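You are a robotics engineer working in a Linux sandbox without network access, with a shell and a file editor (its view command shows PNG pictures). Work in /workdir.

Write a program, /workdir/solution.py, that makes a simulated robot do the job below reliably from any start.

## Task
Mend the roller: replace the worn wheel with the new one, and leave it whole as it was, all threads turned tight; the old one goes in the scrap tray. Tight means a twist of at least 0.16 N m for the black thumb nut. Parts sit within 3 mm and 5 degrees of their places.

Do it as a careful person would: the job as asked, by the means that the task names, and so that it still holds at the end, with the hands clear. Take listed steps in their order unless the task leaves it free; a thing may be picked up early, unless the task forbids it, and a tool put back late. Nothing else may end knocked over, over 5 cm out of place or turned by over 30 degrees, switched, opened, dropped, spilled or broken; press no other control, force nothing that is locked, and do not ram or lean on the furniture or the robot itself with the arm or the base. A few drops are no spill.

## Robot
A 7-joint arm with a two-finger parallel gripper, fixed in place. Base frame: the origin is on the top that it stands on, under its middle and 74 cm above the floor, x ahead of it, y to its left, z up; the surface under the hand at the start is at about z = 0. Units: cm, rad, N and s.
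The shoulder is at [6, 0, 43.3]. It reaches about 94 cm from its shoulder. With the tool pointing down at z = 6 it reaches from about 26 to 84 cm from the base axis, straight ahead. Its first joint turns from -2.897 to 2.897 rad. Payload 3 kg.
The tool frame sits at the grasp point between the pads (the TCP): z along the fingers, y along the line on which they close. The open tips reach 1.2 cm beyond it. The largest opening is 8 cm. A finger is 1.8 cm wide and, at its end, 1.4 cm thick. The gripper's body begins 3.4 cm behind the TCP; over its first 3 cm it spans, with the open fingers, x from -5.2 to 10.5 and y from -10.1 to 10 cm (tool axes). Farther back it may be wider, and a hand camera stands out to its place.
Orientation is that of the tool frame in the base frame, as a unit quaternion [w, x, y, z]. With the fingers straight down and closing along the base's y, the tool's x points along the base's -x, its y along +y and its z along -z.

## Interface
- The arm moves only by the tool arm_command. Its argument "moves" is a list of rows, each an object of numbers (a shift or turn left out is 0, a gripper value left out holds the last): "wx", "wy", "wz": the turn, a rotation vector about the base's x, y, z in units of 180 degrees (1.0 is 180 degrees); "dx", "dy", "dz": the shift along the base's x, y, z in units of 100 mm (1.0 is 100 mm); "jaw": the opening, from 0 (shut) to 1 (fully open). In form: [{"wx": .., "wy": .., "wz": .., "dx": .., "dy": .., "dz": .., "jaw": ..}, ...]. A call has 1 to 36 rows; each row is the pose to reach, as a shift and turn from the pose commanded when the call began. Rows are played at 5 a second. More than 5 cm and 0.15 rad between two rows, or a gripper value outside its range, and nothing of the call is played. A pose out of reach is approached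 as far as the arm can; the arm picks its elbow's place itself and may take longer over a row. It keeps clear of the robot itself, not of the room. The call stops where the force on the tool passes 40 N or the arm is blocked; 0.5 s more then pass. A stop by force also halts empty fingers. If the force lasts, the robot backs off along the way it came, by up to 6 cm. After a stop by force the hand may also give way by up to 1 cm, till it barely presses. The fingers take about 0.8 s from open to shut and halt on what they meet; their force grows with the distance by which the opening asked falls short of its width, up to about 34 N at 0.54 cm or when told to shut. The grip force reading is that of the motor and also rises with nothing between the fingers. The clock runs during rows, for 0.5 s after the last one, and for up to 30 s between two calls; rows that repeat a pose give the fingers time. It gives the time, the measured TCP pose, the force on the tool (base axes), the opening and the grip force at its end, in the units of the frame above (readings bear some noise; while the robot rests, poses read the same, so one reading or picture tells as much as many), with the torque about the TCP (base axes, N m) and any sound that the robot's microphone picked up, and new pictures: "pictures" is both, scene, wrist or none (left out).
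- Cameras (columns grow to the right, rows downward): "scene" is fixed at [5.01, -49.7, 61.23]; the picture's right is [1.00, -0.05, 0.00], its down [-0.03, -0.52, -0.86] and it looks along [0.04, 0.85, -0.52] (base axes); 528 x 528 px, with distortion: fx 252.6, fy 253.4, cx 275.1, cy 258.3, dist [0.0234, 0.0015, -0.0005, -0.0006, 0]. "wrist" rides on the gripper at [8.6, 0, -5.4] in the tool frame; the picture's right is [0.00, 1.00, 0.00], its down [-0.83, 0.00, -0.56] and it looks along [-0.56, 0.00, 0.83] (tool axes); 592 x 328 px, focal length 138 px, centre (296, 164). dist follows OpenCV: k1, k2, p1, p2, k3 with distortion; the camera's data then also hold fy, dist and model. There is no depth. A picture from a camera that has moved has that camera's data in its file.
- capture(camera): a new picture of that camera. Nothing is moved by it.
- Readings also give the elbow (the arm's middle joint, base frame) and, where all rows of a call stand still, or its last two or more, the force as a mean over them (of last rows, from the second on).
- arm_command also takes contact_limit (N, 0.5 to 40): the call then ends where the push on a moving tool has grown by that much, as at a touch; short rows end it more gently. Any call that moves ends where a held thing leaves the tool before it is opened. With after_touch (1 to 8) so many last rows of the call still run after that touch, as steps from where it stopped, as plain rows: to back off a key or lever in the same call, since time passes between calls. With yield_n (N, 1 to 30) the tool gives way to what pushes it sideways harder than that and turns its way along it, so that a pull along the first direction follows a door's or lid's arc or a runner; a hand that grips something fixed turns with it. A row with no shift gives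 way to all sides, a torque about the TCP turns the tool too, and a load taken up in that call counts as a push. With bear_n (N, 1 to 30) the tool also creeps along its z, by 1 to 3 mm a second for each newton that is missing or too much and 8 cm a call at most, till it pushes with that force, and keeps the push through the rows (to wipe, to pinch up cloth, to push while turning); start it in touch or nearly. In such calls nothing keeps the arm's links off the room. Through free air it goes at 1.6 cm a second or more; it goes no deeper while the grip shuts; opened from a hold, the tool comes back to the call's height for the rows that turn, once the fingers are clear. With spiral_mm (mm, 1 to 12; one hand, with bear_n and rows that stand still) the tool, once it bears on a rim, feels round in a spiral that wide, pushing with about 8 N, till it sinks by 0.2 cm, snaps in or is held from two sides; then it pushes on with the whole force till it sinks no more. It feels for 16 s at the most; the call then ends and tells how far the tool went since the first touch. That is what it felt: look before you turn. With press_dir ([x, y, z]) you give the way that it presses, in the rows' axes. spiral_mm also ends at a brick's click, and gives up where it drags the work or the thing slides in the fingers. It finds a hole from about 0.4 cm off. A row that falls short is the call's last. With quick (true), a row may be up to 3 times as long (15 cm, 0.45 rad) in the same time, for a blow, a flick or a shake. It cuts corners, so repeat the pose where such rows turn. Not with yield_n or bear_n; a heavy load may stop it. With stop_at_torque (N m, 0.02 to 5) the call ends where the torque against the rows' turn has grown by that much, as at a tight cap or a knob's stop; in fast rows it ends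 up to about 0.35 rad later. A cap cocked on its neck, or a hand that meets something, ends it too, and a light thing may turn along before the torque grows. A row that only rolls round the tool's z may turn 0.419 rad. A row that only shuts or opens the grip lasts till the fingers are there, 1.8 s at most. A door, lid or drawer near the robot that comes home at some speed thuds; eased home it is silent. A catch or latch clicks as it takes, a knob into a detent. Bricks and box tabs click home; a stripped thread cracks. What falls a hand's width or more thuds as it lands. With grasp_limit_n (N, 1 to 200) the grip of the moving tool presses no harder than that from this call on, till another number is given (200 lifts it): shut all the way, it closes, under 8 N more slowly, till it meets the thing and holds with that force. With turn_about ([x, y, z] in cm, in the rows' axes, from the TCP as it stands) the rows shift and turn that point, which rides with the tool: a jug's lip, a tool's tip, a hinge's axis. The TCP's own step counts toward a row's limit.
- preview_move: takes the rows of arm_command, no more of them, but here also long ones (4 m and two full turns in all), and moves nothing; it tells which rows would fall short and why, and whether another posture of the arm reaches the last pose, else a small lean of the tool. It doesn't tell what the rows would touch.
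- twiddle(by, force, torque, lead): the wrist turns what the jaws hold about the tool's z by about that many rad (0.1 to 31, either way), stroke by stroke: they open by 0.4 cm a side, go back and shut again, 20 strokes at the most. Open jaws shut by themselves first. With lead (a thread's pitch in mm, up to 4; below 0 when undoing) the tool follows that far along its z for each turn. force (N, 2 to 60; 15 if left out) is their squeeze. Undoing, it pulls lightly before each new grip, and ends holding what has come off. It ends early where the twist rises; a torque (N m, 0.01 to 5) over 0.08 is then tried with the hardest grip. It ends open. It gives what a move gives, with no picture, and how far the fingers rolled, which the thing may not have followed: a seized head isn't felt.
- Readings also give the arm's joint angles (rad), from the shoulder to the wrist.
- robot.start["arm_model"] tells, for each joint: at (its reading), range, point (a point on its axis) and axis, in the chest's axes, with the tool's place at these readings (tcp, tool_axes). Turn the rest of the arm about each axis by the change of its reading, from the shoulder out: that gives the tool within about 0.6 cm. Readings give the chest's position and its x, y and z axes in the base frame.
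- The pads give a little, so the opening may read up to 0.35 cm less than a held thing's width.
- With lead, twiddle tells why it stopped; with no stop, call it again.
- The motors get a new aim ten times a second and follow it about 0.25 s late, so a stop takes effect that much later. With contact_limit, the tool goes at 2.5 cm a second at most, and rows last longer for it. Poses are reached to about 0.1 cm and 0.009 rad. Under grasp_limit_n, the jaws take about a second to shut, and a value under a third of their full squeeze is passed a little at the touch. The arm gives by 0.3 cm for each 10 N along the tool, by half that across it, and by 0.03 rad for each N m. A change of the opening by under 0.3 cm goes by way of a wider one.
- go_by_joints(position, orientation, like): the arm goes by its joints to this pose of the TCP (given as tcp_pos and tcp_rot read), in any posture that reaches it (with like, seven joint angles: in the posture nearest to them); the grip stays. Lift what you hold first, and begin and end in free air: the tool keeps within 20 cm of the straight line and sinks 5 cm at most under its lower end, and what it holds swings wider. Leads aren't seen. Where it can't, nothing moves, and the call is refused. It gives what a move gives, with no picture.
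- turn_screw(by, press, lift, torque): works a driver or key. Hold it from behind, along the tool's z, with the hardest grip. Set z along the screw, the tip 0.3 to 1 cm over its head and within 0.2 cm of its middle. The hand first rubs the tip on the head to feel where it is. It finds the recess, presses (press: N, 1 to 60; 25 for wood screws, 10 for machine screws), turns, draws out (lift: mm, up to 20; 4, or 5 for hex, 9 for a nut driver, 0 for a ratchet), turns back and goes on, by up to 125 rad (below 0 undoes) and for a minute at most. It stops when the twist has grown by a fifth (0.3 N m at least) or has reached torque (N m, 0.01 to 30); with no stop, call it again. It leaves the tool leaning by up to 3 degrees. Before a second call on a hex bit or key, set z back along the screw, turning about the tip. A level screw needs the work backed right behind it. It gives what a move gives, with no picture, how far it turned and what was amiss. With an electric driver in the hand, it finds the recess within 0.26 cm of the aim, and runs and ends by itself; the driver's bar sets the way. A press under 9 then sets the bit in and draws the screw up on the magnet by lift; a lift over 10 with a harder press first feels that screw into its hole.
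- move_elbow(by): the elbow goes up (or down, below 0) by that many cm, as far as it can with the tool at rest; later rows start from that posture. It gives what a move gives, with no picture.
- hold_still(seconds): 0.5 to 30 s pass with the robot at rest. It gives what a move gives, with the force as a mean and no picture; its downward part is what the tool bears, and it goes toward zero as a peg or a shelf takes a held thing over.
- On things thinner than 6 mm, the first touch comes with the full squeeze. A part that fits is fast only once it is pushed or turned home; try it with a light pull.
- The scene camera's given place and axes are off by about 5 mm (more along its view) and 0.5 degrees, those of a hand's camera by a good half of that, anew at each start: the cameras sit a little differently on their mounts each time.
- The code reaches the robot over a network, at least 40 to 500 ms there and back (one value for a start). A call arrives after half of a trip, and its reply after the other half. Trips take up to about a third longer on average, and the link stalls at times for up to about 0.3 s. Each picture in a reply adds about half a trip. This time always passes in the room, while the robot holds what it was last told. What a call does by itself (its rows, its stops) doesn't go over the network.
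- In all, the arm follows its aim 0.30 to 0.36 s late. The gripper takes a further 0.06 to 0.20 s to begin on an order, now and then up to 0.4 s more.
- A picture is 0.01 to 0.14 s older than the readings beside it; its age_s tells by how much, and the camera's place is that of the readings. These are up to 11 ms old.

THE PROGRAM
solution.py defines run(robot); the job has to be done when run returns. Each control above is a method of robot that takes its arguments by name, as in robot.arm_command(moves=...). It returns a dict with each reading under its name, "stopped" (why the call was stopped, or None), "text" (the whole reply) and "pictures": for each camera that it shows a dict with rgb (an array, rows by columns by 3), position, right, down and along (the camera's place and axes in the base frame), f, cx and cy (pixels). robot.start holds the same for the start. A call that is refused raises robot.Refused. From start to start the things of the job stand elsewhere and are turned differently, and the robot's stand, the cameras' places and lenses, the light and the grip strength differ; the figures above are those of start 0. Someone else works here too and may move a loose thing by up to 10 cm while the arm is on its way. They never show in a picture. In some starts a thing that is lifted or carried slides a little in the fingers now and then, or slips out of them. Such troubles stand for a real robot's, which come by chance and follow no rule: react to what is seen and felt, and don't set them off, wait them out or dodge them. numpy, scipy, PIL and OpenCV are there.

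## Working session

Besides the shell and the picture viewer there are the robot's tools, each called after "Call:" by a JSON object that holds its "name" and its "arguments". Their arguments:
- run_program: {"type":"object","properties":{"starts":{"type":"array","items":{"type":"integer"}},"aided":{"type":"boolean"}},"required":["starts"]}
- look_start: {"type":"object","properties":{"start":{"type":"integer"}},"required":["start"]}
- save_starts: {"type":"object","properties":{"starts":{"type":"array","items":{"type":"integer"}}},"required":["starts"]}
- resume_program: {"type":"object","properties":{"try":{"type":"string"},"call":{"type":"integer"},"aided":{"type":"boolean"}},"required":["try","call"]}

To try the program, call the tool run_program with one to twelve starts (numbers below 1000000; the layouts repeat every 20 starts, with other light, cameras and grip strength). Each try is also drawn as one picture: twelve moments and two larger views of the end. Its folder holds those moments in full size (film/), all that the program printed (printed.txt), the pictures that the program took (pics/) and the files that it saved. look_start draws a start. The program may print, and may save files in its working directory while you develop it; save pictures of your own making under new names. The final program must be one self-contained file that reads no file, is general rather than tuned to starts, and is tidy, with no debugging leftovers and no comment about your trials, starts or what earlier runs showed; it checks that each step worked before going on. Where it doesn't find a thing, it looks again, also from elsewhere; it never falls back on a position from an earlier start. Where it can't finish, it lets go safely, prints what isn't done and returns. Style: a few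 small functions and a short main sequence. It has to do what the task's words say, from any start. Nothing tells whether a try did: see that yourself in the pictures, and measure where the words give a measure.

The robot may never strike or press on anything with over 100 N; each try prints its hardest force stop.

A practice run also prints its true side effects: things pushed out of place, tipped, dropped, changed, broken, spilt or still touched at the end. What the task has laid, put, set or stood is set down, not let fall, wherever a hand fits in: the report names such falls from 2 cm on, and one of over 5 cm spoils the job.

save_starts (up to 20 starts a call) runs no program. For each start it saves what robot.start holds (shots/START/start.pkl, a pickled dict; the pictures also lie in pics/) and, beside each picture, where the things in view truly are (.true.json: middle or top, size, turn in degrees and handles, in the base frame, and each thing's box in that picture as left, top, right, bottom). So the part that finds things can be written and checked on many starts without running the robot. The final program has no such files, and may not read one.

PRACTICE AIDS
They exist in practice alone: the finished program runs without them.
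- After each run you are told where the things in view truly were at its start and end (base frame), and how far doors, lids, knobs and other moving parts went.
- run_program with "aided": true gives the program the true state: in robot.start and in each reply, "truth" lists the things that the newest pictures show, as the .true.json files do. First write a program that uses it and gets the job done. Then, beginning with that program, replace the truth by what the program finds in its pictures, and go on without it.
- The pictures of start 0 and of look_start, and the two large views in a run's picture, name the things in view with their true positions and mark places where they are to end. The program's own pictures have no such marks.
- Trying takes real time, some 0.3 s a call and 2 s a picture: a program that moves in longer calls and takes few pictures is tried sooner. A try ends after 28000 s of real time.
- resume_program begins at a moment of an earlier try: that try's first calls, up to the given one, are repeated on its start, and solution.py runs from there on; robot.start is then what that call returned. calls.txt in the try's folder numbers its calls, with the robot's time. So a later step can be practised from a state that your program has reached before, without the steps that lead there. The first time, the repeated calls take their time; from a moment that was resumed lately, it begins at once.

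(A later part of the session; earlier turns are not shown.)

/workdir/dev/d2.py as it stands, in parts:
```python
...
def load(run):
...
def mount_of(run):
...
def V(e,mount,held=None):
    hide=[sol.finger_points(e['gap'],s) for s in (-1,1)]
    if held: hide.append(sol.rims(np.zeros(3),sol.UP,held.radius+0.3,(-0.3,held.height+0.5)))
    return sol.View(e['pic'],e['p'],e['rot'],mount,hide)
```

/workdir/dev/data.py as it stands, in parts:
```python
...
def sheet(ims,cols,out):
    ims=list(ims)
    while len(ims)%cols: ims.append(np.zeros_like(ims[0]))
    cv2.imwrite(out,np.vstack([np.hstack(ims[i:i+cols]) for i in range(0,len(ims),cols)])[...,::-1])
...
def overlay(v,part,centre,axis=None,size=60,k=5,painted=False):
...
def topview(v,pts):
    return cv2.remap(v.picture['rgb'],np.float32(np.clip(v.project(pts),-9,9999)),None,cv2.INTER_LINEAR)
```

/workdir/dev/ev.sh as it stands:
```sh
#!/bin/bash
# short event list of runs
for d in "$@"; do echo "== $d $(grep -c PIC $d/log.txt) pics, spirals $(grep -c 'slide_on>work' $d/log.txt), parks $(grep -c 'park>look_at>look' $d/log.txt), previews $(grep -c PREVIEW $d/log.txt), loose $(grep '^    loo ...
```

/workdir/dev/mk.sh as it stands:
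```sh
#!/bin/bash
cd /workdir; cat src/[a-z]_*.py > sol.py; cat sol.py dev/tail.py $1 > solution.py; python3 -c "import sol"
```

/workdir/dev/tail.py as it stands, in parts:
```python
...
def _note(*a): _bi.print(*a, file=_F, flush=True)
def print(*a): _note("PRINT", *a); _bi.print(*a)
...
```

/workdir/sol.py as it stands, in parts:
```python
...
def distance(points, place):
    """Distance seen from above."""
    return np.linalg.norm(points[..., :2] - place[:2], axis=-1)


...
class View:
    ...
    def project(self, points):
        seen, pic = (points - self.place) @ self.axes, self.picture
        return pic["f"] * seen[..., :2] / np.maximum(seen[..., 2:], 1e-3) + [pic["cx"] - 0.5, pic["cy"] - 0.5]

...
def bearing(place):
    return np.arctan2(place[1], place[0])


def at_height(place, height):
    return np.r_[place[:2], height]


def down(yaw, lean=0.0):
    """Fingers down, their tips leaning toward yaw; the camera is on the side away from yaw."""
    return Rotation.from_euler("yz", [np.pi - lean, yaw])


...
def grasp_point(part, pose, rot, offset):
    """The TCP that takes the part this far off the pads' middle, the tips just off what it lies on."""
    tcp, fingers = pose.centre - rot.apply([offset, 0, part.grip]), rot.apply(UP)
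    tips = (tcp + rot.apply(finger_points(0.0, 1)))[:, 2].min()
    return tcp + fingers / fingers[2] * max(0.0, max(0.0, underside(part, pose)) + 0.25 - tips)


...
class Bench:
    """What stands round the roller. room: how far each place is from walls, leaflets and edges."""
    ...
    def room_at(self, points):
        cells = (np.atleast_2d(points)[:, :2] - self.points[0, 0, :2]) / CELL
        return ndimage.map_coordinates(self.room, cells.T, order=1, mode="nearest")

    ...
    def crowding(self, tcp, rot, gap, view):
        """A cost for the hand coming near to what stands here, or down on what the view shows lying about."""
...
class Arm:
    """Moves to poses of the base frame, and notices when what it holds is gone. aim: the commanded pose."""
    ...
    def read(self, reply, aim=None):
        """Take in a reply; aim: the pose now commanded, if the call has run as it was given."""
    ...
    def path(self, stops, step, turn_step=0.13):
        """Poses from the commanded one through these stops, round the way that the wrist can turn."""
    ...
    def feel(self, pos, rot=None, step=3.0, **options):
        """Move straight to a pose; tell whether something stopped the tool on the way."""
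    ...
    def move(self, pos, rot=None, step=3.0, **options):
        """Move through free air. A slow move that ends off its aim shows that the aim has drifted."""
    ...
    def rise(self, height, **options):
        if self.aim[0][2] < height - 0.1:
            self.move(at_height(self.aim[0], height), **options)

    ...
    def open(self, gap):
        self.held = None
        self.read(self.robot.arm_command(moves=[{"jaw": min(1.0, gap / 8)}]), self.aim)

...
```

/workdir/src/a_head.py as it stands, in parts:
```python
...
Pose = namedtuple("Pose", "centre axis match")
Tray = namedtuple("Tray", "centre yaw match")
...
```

```bash
cd /workdir && dev/ev.sh runs/019_* | cut -c1-260; awk '/scrap>look PIC/{c++} c>=2' runs/019_start7/log.txt | cut -c1-150 | head -60
```

```text
== runs/019_start0 35 pics, spirals 2, parks 3, previews 8, loose 12/0.83 0/0.89 0/0.71 0/0.80 , seats 8.31/0.87 10.28/0.54 11.69/0.77 , rolled 37.402
== runs/019_start12 30 pics, spirals 2, parks 2, previews 6, loose 174/0.89 0/0.75 0/0.80 , seats 8.25/0.88 10.11/0.60 11.68/0.77 , rolled 37.262
== runs/019_start14 42 pics, spirals 2, parks 2, previews 7, loose 1/0.88 0/0.72 0/0.59 90/0.00 90/0.00 90/0.20 0/0.50 90/0.00 90/0.00 0/0.26 , seats 8.24/0.89 10.2/0.54 11.64/0.79 , rolled 37.436
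PRINT Setback: the thumb nut is no longer where it lay.
== runs/019_start16 43 pics, spirals 1, parks 3, previews 10, loose 166/0.88 0/0.91 0/0.82 90/0.78 0/0.84 0/0.76 , seats 8.26/0.89 10.01/0.63 11.67/0.77 , rolled 38.101
PRINT Setback: the new wheel is no longer where it lay.
PRINT Setback: the brass collar left the fingers.
== runs/019_start17 30 pics, spirals 2, parks 2, previews 6, loose 174/0.88 0/0.84 0/0.84 , seats 8.35/0.90 10.04/0.61 11.65/0.81 , rolled 38.013
== runs/019_start18 30 pics, spirals 3, parks 2, previews 6, loose 0/0.90 0/0.71 0/0.73 , seats 8.36/0.89 10.41/0.54 11.66/0.79 , rolled 37.996
== runs/019_start19 39 pics, spirals 1, parks 3, previews 8, loose 166/0.76 1/0.92 0/0.86 0/0.64 0/0.38 0/0.00 0/0.42 , seats 8.21/0.89 10.03/0.63 11.63/0.81 , rolled 38.17
== runs/019_start7 40 pics, spirals 0, parks 2, previews 11, loose 172/0.90 6/0.90 173/0.90 172/0.90 172/0.90 172/0.90 173/0.89 172/0.90 , seats , rolled 
PRINT Setback: the hand was stopped: stopped in row 5: the force on the tool changed by as much as was asked; the commanded pose now lies on the row's line, as far along as the tool got.
PRINT Setback: the hand was stopped: stopped in row 5: the force on the tool changed by as much as was asked; the commanded pose now lies on the row's line, as far along as the tool got.
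PRINT Setback: the hand was stopped: stopped in row 6: the force on the tool changed by as much as was asked; the commanded pose now lies on the row's line, as far along as the tool got.
PRINT Setback: the hand was stopped: stopped in row 3: the force on the tool changed by as much as was asked; the commanded pose now lies on the row's line, as far along as the tool got.
PRINT Setback: the hand was stopped: stopped in row 5: the force on the tool changed by as much as was asked; the commanded pose now lies on the row's line, as far along as the tool got.
PRINT Setback: the hand was stopped: stopped in row 6: the force on the tool changed by as much as was asked; the commanded pose now lies on the row's line, as far along as the tool got.
PRINT Setback: the hand was stopped: stopped in row 3: the force on the tool changed by as much as was asked; the commanded pose now lies on the row's line, as far along as the tool got.
PRINT Setback: the hand was stopped: stopped in row 6: the force on the tool changed by as much as was asked; the commanded pose now lies on the row's line, as far along as the tool got.
PRINT Stopped, as the hand was stopped: stopped in row 6: the force on the tool changed by as much as was asked; the commanded pose now lies on the row's line, as far along as the tool got. Not done: 
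78 scrap>look PIC
79 clear_hand>rise 9 363.2 [60.67, 7.1, 16.96] gap 6.45 F [-0.1, 0.7, -0.6]  
80 fetch>find>vantages>look_at>travel 4 364.9 [57.27, 10.11, 17.03] gap 6.45 F [-0.2, -0.1, 1.2]  
81 fetch>find>vantages>look_at>travel 14 368.6 [67.7, 21.37, 16.99] gap 6.45 F [1.0, -0.1, 0.0]  
82 fetch>find>vantages>look_at>look PIC
    part new wheel 1 [74.38 14.13  1.3 ] tilt 4 match 0.92
83 fetch>find>inspect>look_at>travel 3 370.7 [69.35, 18.99, 16.96] gap 6.45 F [0.2, 0.4, -0.1]  
84 fetch>find>inspect>look_at>look PIC
85 fetch>find>inspect>look_at>travel 15 375.0 [69.32, 18.92, 16.95] gap 6.45 F [0.2, 0.2, 0.3]  
86 fetch>find>inspect>look_at>look PIC
    loose new wheel 2 [74.36 14.2   1.58] tilt 172 match 0.90
87 fetch>pick_up>first_in_reach>reaches PREVIEW every row is in reach
88 fetch>pick_up>travel 23 383.1 [69.33, 18.96, 17.05] gap 6.45 F [0.4, 1.5, 0.8]  
89 fetch>pick_up>travel 5 385.0 [73.97, 14.57, 16.89] gap 6.45 F [0.7, 0.2, -0.5]  
90 fetch>pick_up>open 1 386.8 [73.97, 14.58, 16.9] gap 6.77 F [0.2, -0.1, -0.4]  
91 fetch>pick_up 6 391.9 [73.96, 14.59, 7.17] gap 6.77 F [0.6, 0.3, 1.3]  stopped in row 5: the force on the tool changed by as much a
PRINT Setback: the hand was stopped: stopped in row 5: the force on the tool changed by as much as was asked; the commanded pose now lies on the row's
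92 clear_hand>rise 9 394.6 [74.0, 14.62, 17.02] gap 6.77 F [-0.7, 0.8, 0.1]  
93 fetch>find>vantages>look_at>travel 5 396.5 [69.3, 19.01, 17.0] gap 6.77 F [-0.2, -0.2, 0.4]  
94 fetch>find>vantages>look_at>travel 11 399.6 [69.3, 18.97, 16.96] gap 6.77 F [0.5, -0.6, 0.5]  
95 fetch>find>vantages>look_at>look PIC
    part new wheel 1 [74.36 14.16  1.3 ] tilt 5 match 0.91
96 fetch>find>inspect>look_at>look PIC
97 fetch>find>inspect>look_at>travel 15 404.5 [69.27, 19.0, 17.01] gap 6.77 F [0.1, -0.8, -0.9]  
98 fetch>find>inspect>look_at>look PIC
    loose new wheel 2 [74.32 14.19  1.51] tilt 6 match 0.90
99 fetch>pick_up>first_in_reach>reaches PREVIEW every row is in reach
100 fetch>pick_up>travel 23 412.7 [69.27, 18.93, 17.05] gap 6.77 F [-0.5, 0.0, -0.1]  
101 fetch>pick_up>travel 5 414.6 [73.87, 14.54, 17.07] gap 6.77 F [0.7, 0.2, -0.5]  
102 fetch>pick_up>open 1 415.7 [73.88, 14.56, 17.08] gap 6.77 F [-0.3, -1.2, -1.1]  
103 fetch>pick_up 6 420.9 [73.89, 14.58, 7.13] gap 6.77 F [-0.3, 0.2, -0.5]  stopped in row 5: the force on the tool changed by as much a
PRINT Setback: the hand was stopped: stopped in row 5: the force on the tool changed by as much as was asked; the commanded pose now lies on the row's
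104 clear_hand>rise 9 423.6 [73.88, 14.63, 17.0] gap 6.77 F [-0.2, -0.1, -0.2]  
105 fetch>find>vantages>look_at>travel 5 425.5 [69.27, 18.96, 17.04] gap 6.77 F [-0.6, 0.0, 0.2]  
106 fetch>find>vantages>look_at>travel 11 428.6 [69.26, 18.94, 17.03] gap 6.77 F [-0.3, -0.6, -0.4]  
107 fetch>find>vantages>look_at>look PIC
    part new wheel 1 [74.36 14.13  1.3 ] tilt 5 match 0.92
108 fetch>find>inspect>look_at>look PIC
109 fetch>find>inspect>look_at>travel 15 433.6 [69.25, 18.95, 17.04] gap 6.77 F [-0.3, -0.1, -0.3]  
110 fetch>find>inspect>look_at>look PIC
    loose new wheel 2 [74.35 14.18  1.57] tilt 173 match 0.90
111 fetch>pick_up>first_in_reach>reaches PREVIEW every row is in reach
112 fetch>pick_up>travel 23 442.0 [69.32, 18.98, 17.0] gap 6.77 F [1.1, -0.1, 0.4]  
113 fetch>pick_up>travel 5 443.8 [73.93, 14.64, 17.01] gap 6.77 F [-0.2, 0.3, 0.1]  
114 fetch>pick_up>open 1 444.9 [73.93, 14.65, 17.03] gap 6.77 F [-0.2, 0.4, -0.1]  
115 fetch>pick_up 6 450.2 [73.98, 14.71, 7.05] gap 6.77 F [-0.4, -0.5, 0.8]  stopped in row 6: the force on the tool changed by as much a
PRINT Setback: the hand was stopped: stopped in row 6: the force on the tool changed by as much as was asked; the commanded pose now lies on the row's
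116 clear_hand>rise 9 452.9 [73.99, 14.75, 17.01] gap 6.77 F [-0.1, 0.4, -1.0]  
117 fetch>find>vantages>look_at>travel 5 454.9 [69.34, 19.08, 17.11] gap 6.77 F [0.2, -0.1, 0.1]  
118 fetch>find>vantages>look_at>travel 11 458.0 [69.28, 19.12, 17.05] gap 6.77 F [0.6, 0.7, -0.2]  
119 fetch>find>vantages>look_at>look PIC
    part new wheel 1 [74.37 14.15  1.3 ] tilt 5 match 0.91
120 fetch>find>inspect>look_at>look PIC
121 fetch>find>inspect>look_at>travel 15 462.8 [69.28, 19.05, 17.04] gap 6.77 F [0.0, 0.5, -0.1]  
122 fetch>find>inspect>look_at>look PIC
    loose new wheel 2 [74.34 14.2   1.61] tilt 172 match 0.90
123 fetch>pick_up>first_in_reach>reaches PREVIEW every row is in reach
124 fetch>pick_up>travel 23 471.1 [69.27, 19.04, 17.08] gap 6.77 F [0.5, -0.4, -0.7]  
125 fetch>pick_up>travel 5 472.9 [73.94, 14.63, 17.07] gap 6.77 F [-0.6, -0.5, -0.8]  
126 fetch>pick_up>open 1 474.1 [73.94, 14.65, 17.09] gap 6.77 F [0.9, 0.0, -0.1]  
```

View /workdir/runs/019_start7/film.png

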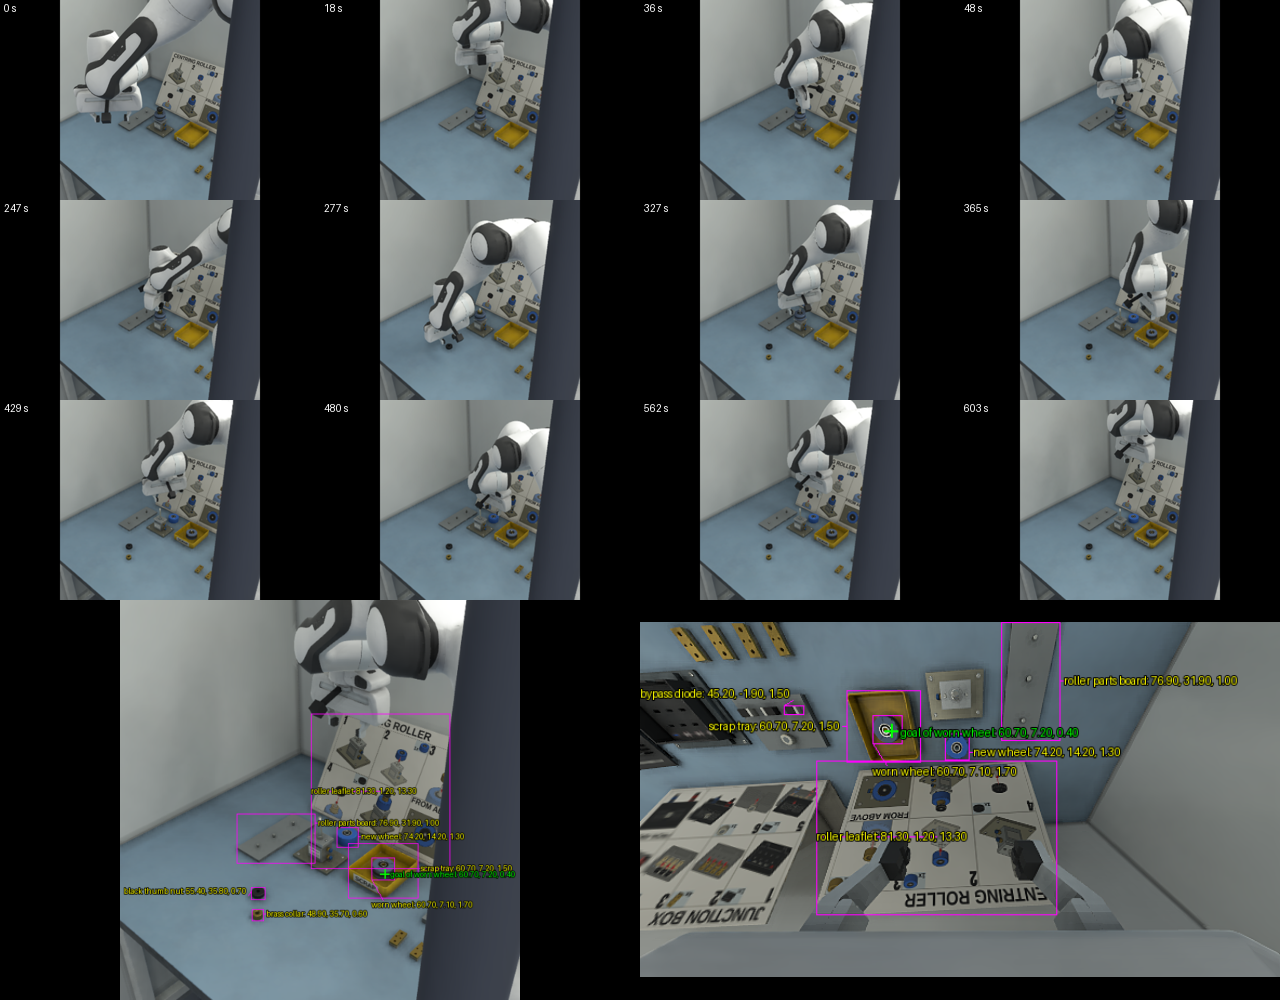

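```bash
cd /workdir && python3 - <<'E'
import sys; sys.path.insert(0,'/workdir/dev')
from d2 import *
E,L=load('runs/019_start7'); ax,m=mount_of('runs/019_start7')
for n,(name,kw,r,w) in enumerate(L):
    if n>85 and r.get('stopped'):
        p=np.array(r['tcp_pos']); R=Rot.from_quat(np.roll(r['tcp_rot'],-1))
        print(n,p,'turn %.2f'%(sol.bearing(R.apply([0,1,0]))-np.pi/2-sol.bearing(p)),'z',R.apply(sol.UP),'axle tip in tool',R.inv().apply(np.r_[ax,12.2]-p),r['wrist_force'],r['ft_torque'],r['joint angles'])
print(L[91][2]['text'])
E
```

```text
91 [73.96 14.59  7.17] turn -1.05 z [-0.  0. -1.] axle tip in tool [ 9.19 -0.28 -5.01] [0.6, 0.3, 1.3] [0.06, 0.06, 0.0] [0.293, 1.0, -0.094, 1.496, 0.134, 0.653, 0.993]
103 [73.89 14.58  7.13] turn -1.05 z [-0.  0. -1.] axle tip in tool [ 9.16 -0.24 -5.04] [-0.3, 0.2, -0.5] [-0.02, 0.04, -0.03] [0.3, 1.0, -0.101, 1.499, 0.147, 0.653, 0.986]
115 [73.98 14.71  7.05] turn -1.05 z [-0.01  0.02 -1.  ] axle tip in tool [ 9.19 -0.26 -5.  ] [-0.4, -0.5, 0.8] [0.02, 0.01, -0.01] [0.293, 1.004, -0.096, 1.492, 0.161, 0.654, 0.963]
129 [73.96 14.81  6.99] turn -1.04 z [-0.01  0.02 -1.  ] axle tip in tool [ 9.12 -0.26 -5.03] [0.9, 0.9, 3.0] [0.12, 0.15, -0.03] [0.293, 1.007, -0.093, 1.491, 0.169, 0.654, 0.953]
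141 [73.97 14.75  7.04] turn -1.05 z [-0.    0.02 -1.  ] axle tip in tool [ 9.13 -0.29 -5.04] [-0.3, 0.4, 0.6] [0.03, 0.05, -0.02] [0.302, 1.004, -0.105, 1.496, 0.171, 0.649, 0.962]
153 [73.97 14.83  6.97] turn -1.04 z [-0.    0.03 -1.  ] axle tip in tool [ 9.12 -0.23 -5.03] [-0.3, 0.6, 0.3] [0.0, 0.02, -0.04] [0.295, 1.005, -0.096, 1.494, 0.18, 0.649, 0.942]
167 [73.89 14.94  6.82] turn -1.04 z [-0.01  0.04 -1.  ] axle tip in tool [ 9.04 -0.19 -5.1 ] [-0.4, 2.2, 1.5] [0.09, 0.1, -0.03] [0.29, 1.007, -0.089, 1.494, 0.188, 0.648, 0.934]
179 [73.88 14.86  6.9 ] turn -1.04 z [-0.    0.03 -1.  ] axle tip in tool [ 9.06 -0.13 -5.08] [-0.2, -0.3, 0.1] [0.01, 0.02, 0.0] [0.293, 1.004, -0.094, 1.499, 0.187, 0.642, 0.934]
clock: 391.9
tcp_pos: [73.96, 14.59, 7.17]
tcp_rot: [-0.001, 0.416, 0.909, 0.001]
wrist_force: [0.6, 0.3, 1.3]
ft_torque: [0.06, 0.06, 0.0]
finger_gap: 6.77
grip_force: 0.0
joint angles: [0.293, 1.0, -0.094, 1.496, 0.134, 0.653, 0.993]
elbow: [35.95, 8.3, 53.5]
joints allow a turn about the tool's z of: [1.396, -5.236]
chest position: [0.0, 0.01, 43.3]
chest axes: [[1.0, 0.0, 0.0], [0.0, 1.0, 0.0], [0.0, 0.0, 1.0]]
stopped in row 5: the force on the tool changed by as much as was asked; the commanded pose now lies on the row's line, as far along as the tool got
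```

```bash
cd /workdir && cat >> dev/d2.py <<'E'
def bench_of(run):
    import re
    E,L=load(run); ax,m=mount_of(run)
    lines=open(run+'/log.txt').read().split('\n'); k=[i for i,l in enumerate(lines) if l.strip().startswith('calibrate')][0]
    ns=[int(l.split()[0]) for l in lines[:k] if l.endswith('PIC')]
    x=[float(a) for a in re.findall(r'-?\d+\.\d*',lines[k+1].replace('float64','').replace('float32',''))]
    return sol.Bench([V(E[n],m) for n in ns],ax,sol.Tray(np.array(x[:2]),x[2],1.0)),E,L,m
E
cat > dev/t14.py <<'E'
import sys; sys.path.insert(0,'dev')
from d2 import *
b,E,L,m=bench_of('runs/019_start7'); b.stack=[]
v=V(E[86],m); pose=sol.Pose(np.array([74.3,14.2,1.3]),sol.UP,1)
print('room',b.room_at(pose.centre))
for lean in sol.GRASP_LEANS:
    o=[]
    for t in sol.TURNS:
        rot=sol.down(sol.bearing(pose.centre)+t,lean); tcp=sol.grasp_point(sol.NEW,pose,rot,0)
        o.append('%5.1f'%b.crowding(tcp,rot,6.8,v))
    print('%4.1f'%lean,*o)
print('    ',*['%5.1f'%t for t in sol.TURNS])
top=np.max([topview(V(E[n],m),b.points) for n in (86,)],0)
top=np.ascontiguousarray(top)
for lv,c in ((0,(255,0,0)),(5,(0,255,0))):
    top[abs(b.room-lv)<0.25]=c
top[sol.distance(b.points,b.axle)<0.6]=255
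cv2.imwrite('v/a.png',cv2.resize(top[::-1,::-1],None,fx=3,fy=3)[...,::-1])
E
python3 dev/t14.py; grep -n "crowd" -A14 src_v1/d_*.py | head -60
```

```text
room [4.63]
 0.0  56.8  56.2  50.5  60.0  62.1  53.3  40.2  23.3   7.7  15.6  30.0  46.1  63.6  61.2  50.4  57.0  55.7  44.3  43.4  51.0  47.7  49.3  47.1  36.4
 0.2  63.5  62.0  53.0  58.1  56.6  43.7  28.7  23.5  13.9  18.2  22.1  36.1  56.0  56.8  51.1  61.2  61.9  54.6  53.9  67.2  64.4  64.7  61.3  47.7
 0.4  69.1  67.3  55.6  53.2  53.5  39.4  21.2  24.3  19.5  22.3  15.8  33.7  52.8  56.1  55.1  64.1  68.4  65.1  69.0  76.5  75.6  76.8  72.2  66.5
-0.3  46.3  54.0  52.1  62.0  70.6  68.7  59.6  56.8  56.4  56.6  56.3  68.0  69.6  69.6  56.1  51.1  49.7  36.4  29.3  26.6  23.2  26.9  27.6  29.1
-0.6  40.8  50.3  53.3  68.6  77.2  77.9  76.1  64.9  59.6  58.8  71.2  76.0  76.0  77.2  63.2  52.1  48.8  33.8  22.1  18.1  17.9  19.5  20.2  30.6
-0.8  38.8  49.7  54.0  75.7  83.6  84.1  83.6  79.5  74.5  73.0  77.3  81.7  82.0  82.6  67.6  51.8  48.1  31.5  25.7  22.7  21.0  23.1  24.3  30.2
      -3.1  -2.9  -2.6  -2.4  -2.1  -1.8  -1.6  -1.3  -1.0  -0.8  -0.5  -0.3   0.0   0.3   0.5   0.8   1.0   1.3   1.6   1.8   2.1   2.4   2.6   2.9
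```

View /workdir/v/a.png

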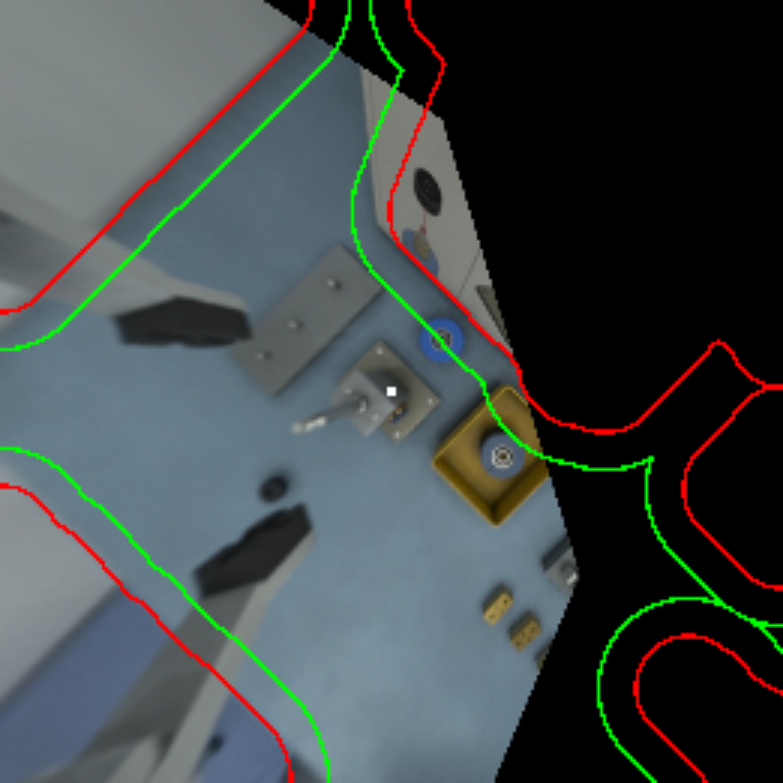

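```bash
cd /workdir && python3 - <<'E'
import json,glob
for s in (0,7,12,11):
    f=glob.glob(f'/workdir/shots/{s}/**/*.true.json',recursive=True)
    seen=set()
    for g in f:
        d=json.load(open(g))
        d=d if isinstance(d,list) else d.get('things',d)
        for t in d:
            if t['name'] not in seen and ('leaflet' in t['name'] or s==0):
                seen.add(t['name']); print(s,{k:v for k,v in t.items() if k!='box'})
E
python3 - <<'E'
import sys; sys.path.insert(0,'/workdir/dev')
from d2 import *
E,L=load('/workdir/runs/019_start7')
print(list(E)[:12])
ns=list(E)
sheet([E[n]['pic']['rgb'] for n in (ns[2],ns[3],ns[4],ns[6],ns[7],86)],2,'/workdir/v/a.png')
E
```

```text
0 {'name': 'new wheel', 'centre': [48.2, 23.3, 1.9], 'size': [5.2, 4.9, 2.6], 'yaw': 1.0, 'tilt': 13, 'foot_top_z': [-0.2, 3.9]}
0 {'name': 'brass collar', 'centre': [53.6, 21.3, 10.2], 'size': [2.2, 2.1, 1.2], 'yaw': -135.0, 'tilt': 0, 'foot_top_z': [9.6, 10.8]}
0 {'name': 'black thumb nut', 'centre': [53.6, 21.3, 11.6], 'size': [3.0, 2.8, 1.4], 'yaw': -135.0, 'tilt': 0, 'foot_top_z': [10.9, 12.3]}
0 {'name': 'worn wheel', 'centre': [53.6, 21.3, 8.3], 'size': [5.2, 4.9, 2.6], 'yaw': -135.0, 'tilt': 0, 'foot_top_z': [7.0, 9.6]}
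0 {'name': 'scrap tray', 'top': [46.5, 7.2, 0.4], 'size': [10.2, 12.2], 'yaw': -135.0}
0 {'name': 'roller parts board', 'centre': [62.8, 31.9, 1.0], 'size': [8.0, 20.0, 2.0], 'yaw': -135.0, 'tilt': 0, 'foot_top_z': [0.0, 2.0]}
0 {'name': 'roller leaflet', 'centre': [72.3, 5.7, 13.3], 'size': [42.0, 19.3, 26.5], 'yaw': -136.0, 'tilt': 0, 'foot_top_z': [0.0, 26.5]}
0 {'name': 'brass terminal block', 'centre': [26.0, 7.2, 0.5], 'size': [1.8, 4.0, 1.0], 'yaw': -132.0, 'tilt': 0, 'foot_top_z': [0.0, 1.0]}
0 {'name': 'bypass diode', 'centre': [31.0, -1.9, 1.5], 'size': [2.3, 1.4, 1.9], 'yaw': -135.0, 'tilt': 0, 'foot_top_z': [0.5, 2.4]}
12 {'name': 'roller leaflet', 'centre': [56.2, 45.1, 13.3], 'size': [42.0, 19.3, 26.5], 'yaw': -89.0, 'tilt': 0, 'foot_top_z': [0.0, 26.5]}
11 {'name': 'junction box leaflet', 'centre': [-3.0, -48.7, 13.3], 'size': [42.0, 19.3, 26.5], 'yaw': 180.0, 'tilt': 0, 'foot_top_z': [0.0, 26.5]}
11 {'name': 'roller leaflet', 'centre': [49.1, -47.1, 13.3], 'size': [42.0, 19.3, 26.5], 'yaw': 180.0, 'tilt': 0, 'foot_top_z': [0.0, 26.5]}
[3, 5, 7, 9, 11, 13, 15, 18, 20, 35, 51, 67]
```

View /workdir/v/a.png

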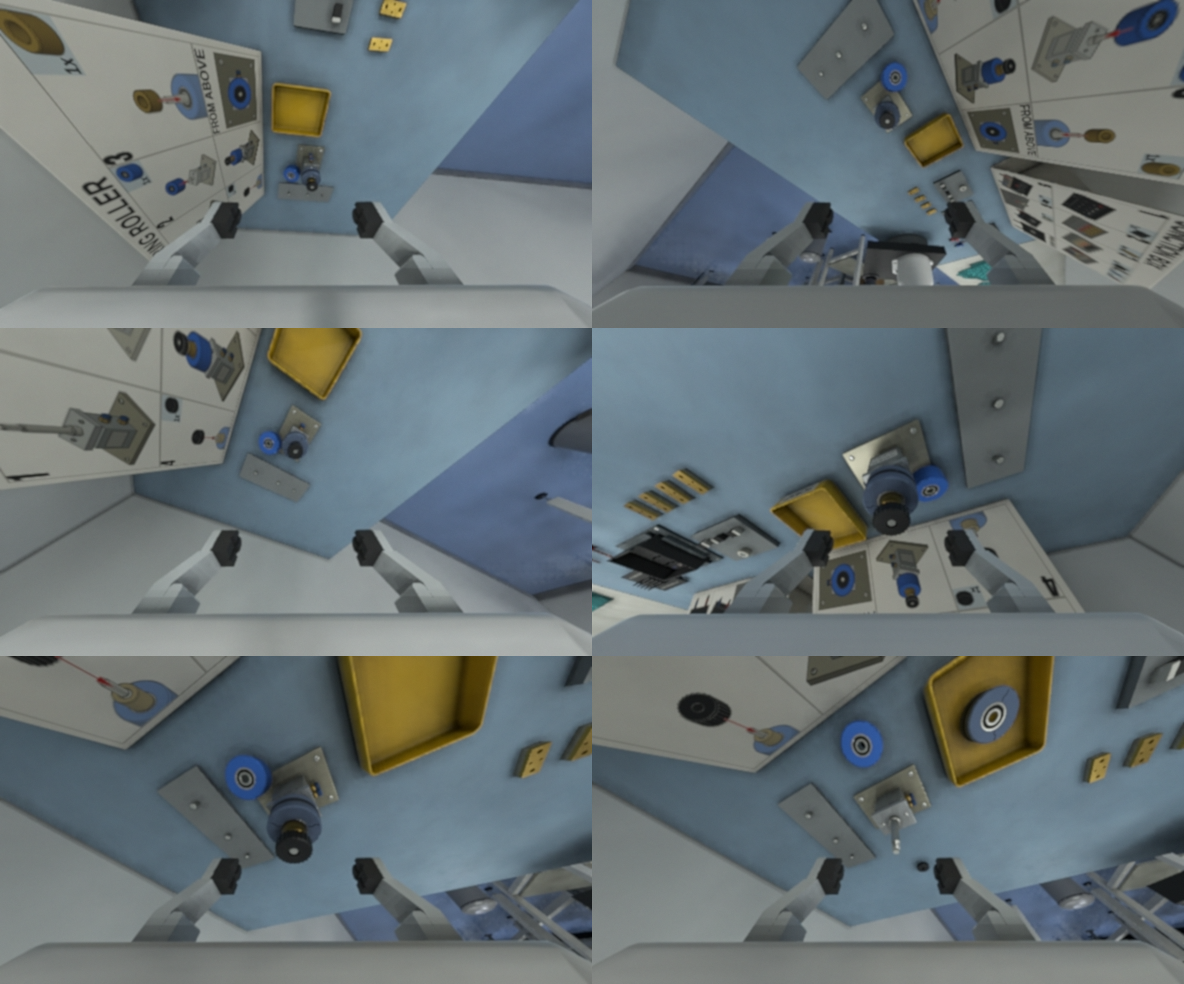

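```bash
cd /workdir && grep -n -A3 "scrap>look PIC" runs/019_start18/log.txt | tail -4 | cut -c1-120; grep calibrate runs/019_start18/log.txt; sed -n 76,84p runs/019_start18/calls.txt | cut -c1-150
cat > dev/x4.py <<'E'

def bare_arm(robot):
    arm = Arm.__new__(Arm); arm.robot, arm.held = robot, None
    arm.read(robot.hold_still(seconds=0.5)); arm.roll_middle = -0.785
    arm.mount = np.array([8.6, 0, -5.4, 0, 0, 0]); return arm
def _run(robot):
    arm = bare_arm(robot); axle = np.array([60.7, 21.3]); arm.rise(14); arm.open(0.3)
    u = np.array([-1, 1]) / 2 ** 0.5
    pts = [(x, y) for x in (-6.2, -5.4, -4.6, -3.8, -3.0) for y in (0, 2, 4, 6, 8, 9.5, 10.5)] + [(x, y) for x in (3.0, 3.8, 4.6, 6, 7.5, 9, 10.3, 11.1) for y in (0, 1.2, 1.8, 2.4, 3.2, 5, 8)]
    for x, y in sorted(pts, key=lambda p: np.arctan2(p[1], p[0])):
        if x > 5 and y > 5: continue
        r = np.hypot(x, y); tcp = axle + r * u
        best = None
        for s in (1, -1):
            # tool x = -yaw direction, tool y = yaw + 90 deg
            yaw = np.arctan2(-u[1], -u[0]) - np.arctan2(s * y, -x)
            turn = (yaw - bearing(tcp) + 2.3) % (2 * np.pi) - 2.3
            if -1.9 < turn < 3.4 and best is None: best = (s, turn)
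        if best is None:
            tcp = axle + r * np.array([-1, 0.0]); yaw = -np.arctan2(y, -x); rot = down(yaw)
        else: rot = down(bearing(tcp) + best[1])
        try:
            arm.move(at_height(tcp, 10.2), rot, step=2)
            low = 2.5 if r > 5.5 else 5.9
            hit = arm.feel(at_height(tcp, low), step=0.5, contact_limit=2.5)
            _note("PROBE", x, y, hit, arm.rot.inv().apply(np.r_[axle, 12.2] - arm.pos))
        except Setback as e: _note("SB", x, y, e)
        arm.aim = (at_height(tcp, arm.pos[2]), rot); arm.aim = arm.pos, arm.rot
        arm.feel(at_height(arm.pos, 10.2))
    arm.rise(30)
    for d in (2, 4, 6):
        n = np.array([np.cos(np.radians(-46)), np.sin(np.radians(-46))]); p = np.array([77.7, 3.8]) + n * (d - 9.65)
        arm.move(at_height(p, 30), down(np.radians(-46)))
        hit = arm.feel(at_height(p, 3), step=0.5, contact_limit=2)
        _note("LEAF", d, hit, arm.pos); arm.rise(30)
E
dev/mk.sh dev/x4.py
```

```text
84:78 scrap>look PIC
85-79 clear_hand>rise 9 378.7 [53.64, 7.12, 17.11] gap 6.41 F [-0.3, -0.2, 1.0]  
86-80 fetch>find>vantages>look_at>travel 3 380.1 [52.26, 8.83, 17.09] gap 6.41 F [-0.1, -0.6, 0.7]  
87-81 fetch>find>vantages>look_at>travel 7 382.4 [60.73, 21.4, 17.04] gap 6.41 F [0.4, 0.4, 0.3]  
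    calibrate (array([60.68, 21.33]), array([ 8.8 ,  0.06, -5.12,  0.  , -0.  , -0.  ]))
76 373.8 s arm_command
77 375.9 s arm_command
78 376.0 s capture
79 378.7 s arm_command
80 380.1 s arm_command
81 382.4 s arm_command
82 382.5 s capture
83 384.8 s arm_command
84 384.9 s capture
```

Call:
{"name": "resume_program", "arguments": {"try": "runs/019_start18", "call": 81}}

```text
start 18: the program ran to its end; ended at 1044 s after 273 calls; force stops 11, the hardest at 54 N; side effects: none; picture: runs/020_start18/film.png
truly, at the start (base frame, cm): new wheel middle [50.9, 25.1, 1.3], turned -80.0 degrees; black thumb nut middle [60.7, 21.3, 11.6], turned -135.0 degrees; worn wheel middle [60.7, 21.3, 8.3], turned -135.0 degrees; scrap tray top [53.6, 7.2, 0.4], turned -135.0 degrees; brass terminal block middle [33.1, 7.2, 0.5], turned -132.0 degrees; brass terminal block middle [29.6, 3.7, 0.5], turned -137.0 degrees
truly, at the end (base frame, cm): new wheel middle [50.9, 25.1, 1.3], turned -80.0 degrees; brass collar middle [45.1, 34.9, 0.6], turned -116.0 degrees; black thumb nut middle [51.1, 37.6, 0.7], turned -127.0 degrees; worn wheel middle [53.7, 7.1, 1.7], turned -162.0 degrees; scrap tray top [53.6, 7.2, 0.4], turned -135.0 degrees; roller leaflet middle [77.9, 3.6, 13.3], turned -136.0 degrees; scrap tray middle [53.6, 7.2, 1.5], turned -135.0 degrees; roller parts board middle [69.9, 31.9, 1.0], turned -135.0 degrees
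```

```bash
cd /workdir && grep -E "PROBE|SB|LEAF" runs/020_start18/log.txt | cut -c1-100 | sort -k2,2n -k3,3n | head -100
```

```text
PROBE -6.2 0 False [-6.24 -0.14 -9.77]
PROBE -6.2 2 False [-6.14  2.09 -9.68]
PROBE -6.2 4 False [-6.06  3.94 -9.65]
PROBE -6.2 6 False [-6.2  -5.95 -9.77]
PROBE -6.2 8 False [-6.19 -7.93 -9.73]
PROBE -6.2 9.5 False [-6.22 -9.63 -9.69]
PROBE -6.2 10.5 False [ -6.14 -10.44  -9.72]
PROBE -5.4 0 True [-5.39 -0.   -4.54]
PROBE -5.4 2 True [-5.42  2.12 -5.99]
PROBE -5.4 4 False [-5.4   4.05 -9.67]
PROBE -5.4 6 False [-5.42 -6.05 -9.63]
PROBE -5.4 8 False [-5.41 -7.84 -9.65]
PROBE -5.4 9.5 False [-5.43 -9.49 -9.71]
PROBE -5.4 10.5 False [ -5.46 -10.59  -9.69]
PROBE -4.6 0 True [-4.58 -0.03 -4.52]
PROBE -4.6 2 True [-4.62  1.81 -4.54]
PROBE -4.6 4 True [-4.59 -3.99 -9.42]
PROBE -4.6 6 True [-4.69 -6.1  -9.4 ]
PROBE -4.6 8 True [-4.57 -8.   -9.47]
PROBE -4.6 9.5 True [-4.6 -9.6 -9.4]
PROBE -4.6 10.5 False [ -4.63 -10.56  -9.66]
PROBE -3.8 0 True [-3.79  0.01 -4.54]
PROBE -3.8 2 False [-3.86  2.14 -6.31]
PROBE -3.8 4 True [-3.75 -4.08 -9.41]
PROBE -3.8 6 True [-3.78 -6.   -9.4 ]
PROBE -3.8 8 True [-3.76 -7.94 -9.38]
PROBE -3.8 9.5 True [-3.66 -9.54 -9.4 ]
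PROBE -3.8 10.5 True [ -3.69 -10.51  -9.45]
PROBE -3.0 0 True [-2.96  0.13 -4.53]
PROBE -3.0 2 True [-3.04  1.97 -4.7 ]
PROBE -3.0 4 False [-2.95 -3.99 -6.37]
PROBE -3.0 6 True [-3.02 -5.87 -9.38]
PROBE -3.0 8 True [-3.11 -8.01 -9.42]
PROBE -3.0 9.5 True [-3.08 -9.53 -9.41]
PROBE -3.0 10.5 True [ -3.05 -10.56  -9.39]
LEAF 2 True [72.44  9.43  8.28]
SB 3.0 0 the hand was stopped: stopped in row 14: the force on the tool passed its limit at 49 N (th
PROBE 3.0 1.2 True [ 2.99  1.2  -4.78]
PROBE 3.0 1.8 True [ 2.97  1.67 -4.76]
PROBE 3.0 2.4 False [ 3.06  2.34 -6.28]
PROBE 3.0 3.2 False [ 2.98  3.2  -6.31]
PROBE 3.0 5 True [ 3.09  5.05 -9.39]
PROBE 3.0 8 True [ 2.96  8.1  -9.43]
PROBE 3.8 0 False [ 3.82  0.05 -6.47]
PROBE 3.8 1.2 False [ 3.73  1.22 -6.36]
PROBE 3.8 1.8 False [ 3.84  1.86 -6.24]
PROBE 3.8 2.4 False [ 3.95  2.43 -6.39]
PROBE 3.8 3.2 False [ 3.72  3.26 -6.25]
PROBE 3.8 5 True [ 3.88  5.03 -9.42]
PROBE 3.8 8 True [ 3.78  7.9  -9.43]
LEAF 4 True [73.82  7.97 11.7 ]
PROBE 4.6 0 False [ 4.47  0.07 -6.27]
PROBE 4.6 1.2 False [ 4.65  1.21 -6.24]
PROBE 4.6 1.8 False [ 4.59  1.76 -6.39]
PROBE 4.6 2.4 False [ 4.68  2.34 -6.37]
PROBE 4.6 3.2 True [ 4.6   3.17 -9.45]
PROBE 4.6 5 True [ 4.7   4.84 -9.46]
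PROBE 4.6 8 True [ 4.67  8.03 -9.47]
LEAF 6 True [75.15  6.47 14.88]
PROBE 6 0 True [ 6.01 -0.11 -7.57]
PROBE 6 1.2 False [ 5.99  1.25 -9.65]
PROBE 6 1.8 False [ 6.05  1.92 -9.65]
PROBE 6 2.4 False [ 5.98  2.39 -9.65]
PROBE 6 3.2 False [ 5.99  3.23 -9.62]
PROBE 6 5 False [ 5.93  5.03 -9.78]
PROBE 7.5 0 True [ 7.54  0.12 -6.14]
PROBE 7.5 1.2 True [ 7.53  1.08 -6.15]
PROBE 7.5 1.8 True [ 7.49  1.69 -7.7 ]
PROBE 7.5 2.4 False [ 7.45  2.28 -9.59]
PROBE 7.5 3.2 False [ 7.51  3.15 -9.71]
PROBE 7.5 5 False [ 7.47  4.94 -9.64]
PROBE 9 0 True [ 9.   -0.05 -5.15]
PROBE 9 1.2 True [ 8.9   1.43 -5.26]
PROBE 9 1.8 False [ 9.08  1.88 -9.76]
PROBE 9 2.4 False [ 9.02  2.58 -9.56]
PROBE 9 3.2 False [ 9.1   3.31 -9.65]
PROBE 9 5 False [ 8.91  5.14 -9.73]
PROBE 10.3 0 True [10.34  0.03 -5.56]
PROBE 10.3 1.2 True [10.31  1.08 -5.52]
PROBE 10.3 1.8 False [10.21  1.79 -9.75]
PROBE 10.3 2.4 False [10.2   2.41 -9.75]
PROBE 10.3 3.2 False [10.37  3.13 -9.73]
PROBE 10.3 5 False [10.34  5.   -9.72]
PROBE 11.1 0 True [10.97  0.   -6.49]
PROBE 11.1 1.2 True [11.16  1.16 -6.79]
PROBE 11.1 1.8 False [11.19  1.76 -9.7 ]
PROBE 11.1 2.4 False [11.14  2.3  -9.71]
PROBE 11.1 3.2 False [11.    3.05 -9.82]
PROBE 11.1 5 False [11.06  4.99 -9.69]
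```

```bash
cd /workdir && for s in 14 19; do awk '/mount>look PIC/{c++} c>=2' runs/019_start$s/log.txt | grep -v travel | cut -c1-130 | head -42 | grep -E "PIC|loose|part|PRINT"; done
```

```text
129 mount>look PIC
    part brass collar 1 [53.63 21.31 10.2 ] tilt 0 match 0.54
132 fetch>find>vantages>look_at>look PIC
    part thumb nut 1 [44.05 37.67  0.7 ] tilt 0 match 0.84
    part thumb nut 1 [63.7 14.3  0.7] tilt 0 match 0.60
    part thumb nut 1 [52.44 23.04  0.7 ] tilt 0 match 0.00
    part thumb nut 1 [55.46 19.78  7.6 ] tilt 0 match 0.00
    part thumb nut 1 [52.28 22.   10.3 ] tilt 0 match 0.00
133 fetch>find>inspect>look_at>look PIC
135 fetch>find>inspect>look_at>look PIC
    loose thumb nut 2 [44.03 37.63  0.82] tilt 0 match 0.59
137 fetch>find>inspect>look_at>look PIC
    loose thumb nut 2 [44.33 37.63  1.15] tilt 90 match 0.00
140 fetch>find>inspect>look_at>look PIC
    loose thumb nut 2 [44.3  37.6   1.49] tilt 90 match 0.00
142 fetch>find>inspect>look_at>look PIC
    loose thumb nut 2 [44.   37.66  1.47] tilt 90 match 0.20
146 fetch>pick_up>look PIC
    part thumb nut 3 [44.13 37.99 -0.23] tilt 0 match 0.00
PRINT Setback: the thumb nut is no longer where it lay.
148 fetch>find>vantages>look_at>look PIC
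    part thumb nut 1 [42.76 45.27  0.7 ] tilt 0 match 0.82
    part thumb nut 1 [63.87 14.26  0.7 ] tilt 0 match 0.60
    part thumb nut 1 [52.35 22.94  0.7 ] tilt 0 match 0.00
    part thumb nut 1 [55.51 19.75  7.6 ] tilt 0 match 0.00
    part thumb nut 1 [52.28 21.99 10.3 ] tilt 0 match 0.00
150 fetch>find>inspect>look_at>look PIC
152 fetch>find>inspect>look_at>look PIC
    loose thumb nut 2 [42.71 45.21  0.73] tilt 0 match 0.50
154 fetch>find>inspect>look_at>look PIC
    loose thumb nut 2 [43.05 45.53  1.46] tilt 90 match 0.00
157 fetch>find>inspect>look_at>look PIC
    loose thumb nut 2 [43.14 45.37  1.59] tilt 90 match 0.00
159 fetch>find>inspect>look_at>look PIC
    loose thumb nut 2 [42.83 45.29  0.36] tilt 0 match 0.26
158 mount>look PIC
    part brass collar 1 [53.59 28.43 10.03] tilt 0 match 0.63
161 fetch>find>vantages>look_at>look PIC
    part thumb nut 1 [44.05 44.89  0.7 ] tilt 0 match 0.90
    part thumb nut 1 [63.68 21.74  0.7 ] tilt 0 match 0.57
    part thumb nut 1 [52.31 30.26  0.7 ] tilt 0 match 0.00
    part thumb nut 1 [49.62 22.04  0.7 ] tilt 0 match 0.16
    part thumb nut 1 [55.49 26.99  7.6 ] tilt 0 match 0.00
    part thumb nut 1 [52.31 29.13 10.3 ] tilt 0 match 0.00
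162 fetch>find>inspect>look_at>look PIC
164 fetch>find>inspect>look_at>look PIC
    loose thumb nut 2 [44.11 44.98  0.44] tilt 0 match 0.64
166 fetch>find>inspect>look_at>look PIC
    loose thumb nut 2 [44.3  45.09  0.21] tilt 0 match 0.38
169 fetch>find>inspect>look_at>look PIC
    loose thumb nut 2 [44.51 45.06  0.14] tilt 0 match 0.00
171 fetch>find>inspect>look_at>look PIC
    loose thumb nut 2 [44.21 44.97  0.3 ] tilt 0 match 0.42
176 fetch>pick_up>look PIC
    part thumb nut 3 [44.1  44.89  0.63] tilt 0 match 0.60
194 mount>look PIC
    part thumb nut 1 [53.59 28.43 11.63] tilt 0 match 0.81
```

```bash
cd /workdir && python3 - <<'E'
import sys; sys.path.insert(0,'/workdir/dev')
from d2 import *
ims=[]
for run,ns,c in (('runs/019_start14',(133,135,137,140,142,146),(44.05,37.67,0.7)),('runs/019_start19',(162,164,166,169,171,176),(44.05,44.89,0.7))):
    E,L=load(run); ax,m=mount_of(run)
    for pp in (False,True):
        ims+=[overlay(V(E[n],m),sol.NUT,c,None,50,4,painted=pp) for n in ns]
    for n in ns:
        rgb=E[n]['pic']['rgb']; r,cc=rgb.shape[:2]; u=np.int32(V(E[n],m).project(np.array(c)+[0.7,0,0.6]))
        print(n,np.median(rgb[int(.9*r):,cc//4:3*cc//4].reshape(-1,3),0),rgb[u[1],u[0]],rgb[u[1]-20,u[0]-20])
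sheet(ims,6,'v/a.png')
E
```

```text
133 [163. 171. 174.] [44 46 48] [125 153 172]
135 [133. 138. 137.] [44 46 46] [119 145 162]
137 [126. 135. 137.] [64 66 67] [113 138 156]
140 [124. 133. 138.] [62 64 65] [127 153 170]
142 [155. 163. 166.] [43 45 46] [120 147 164]
146 [150. 160. 164.] [115 140 159] [120 146 164]
162 [156. 160. 165.] [42 44 46] [119 143 162]
164 [122. 125. 126.] [47 48 50] [113 135 154]
166 [122. 129. 133.] [61 62 64] [110 134 151]
169 [126. 132. 138.] [52 53 54] [119 142 160]
171 [165. 170. 175.] [44 45 47] [126 152 171]
176 [144. 149. 155.] [37 38 41] [104 125 143]
```

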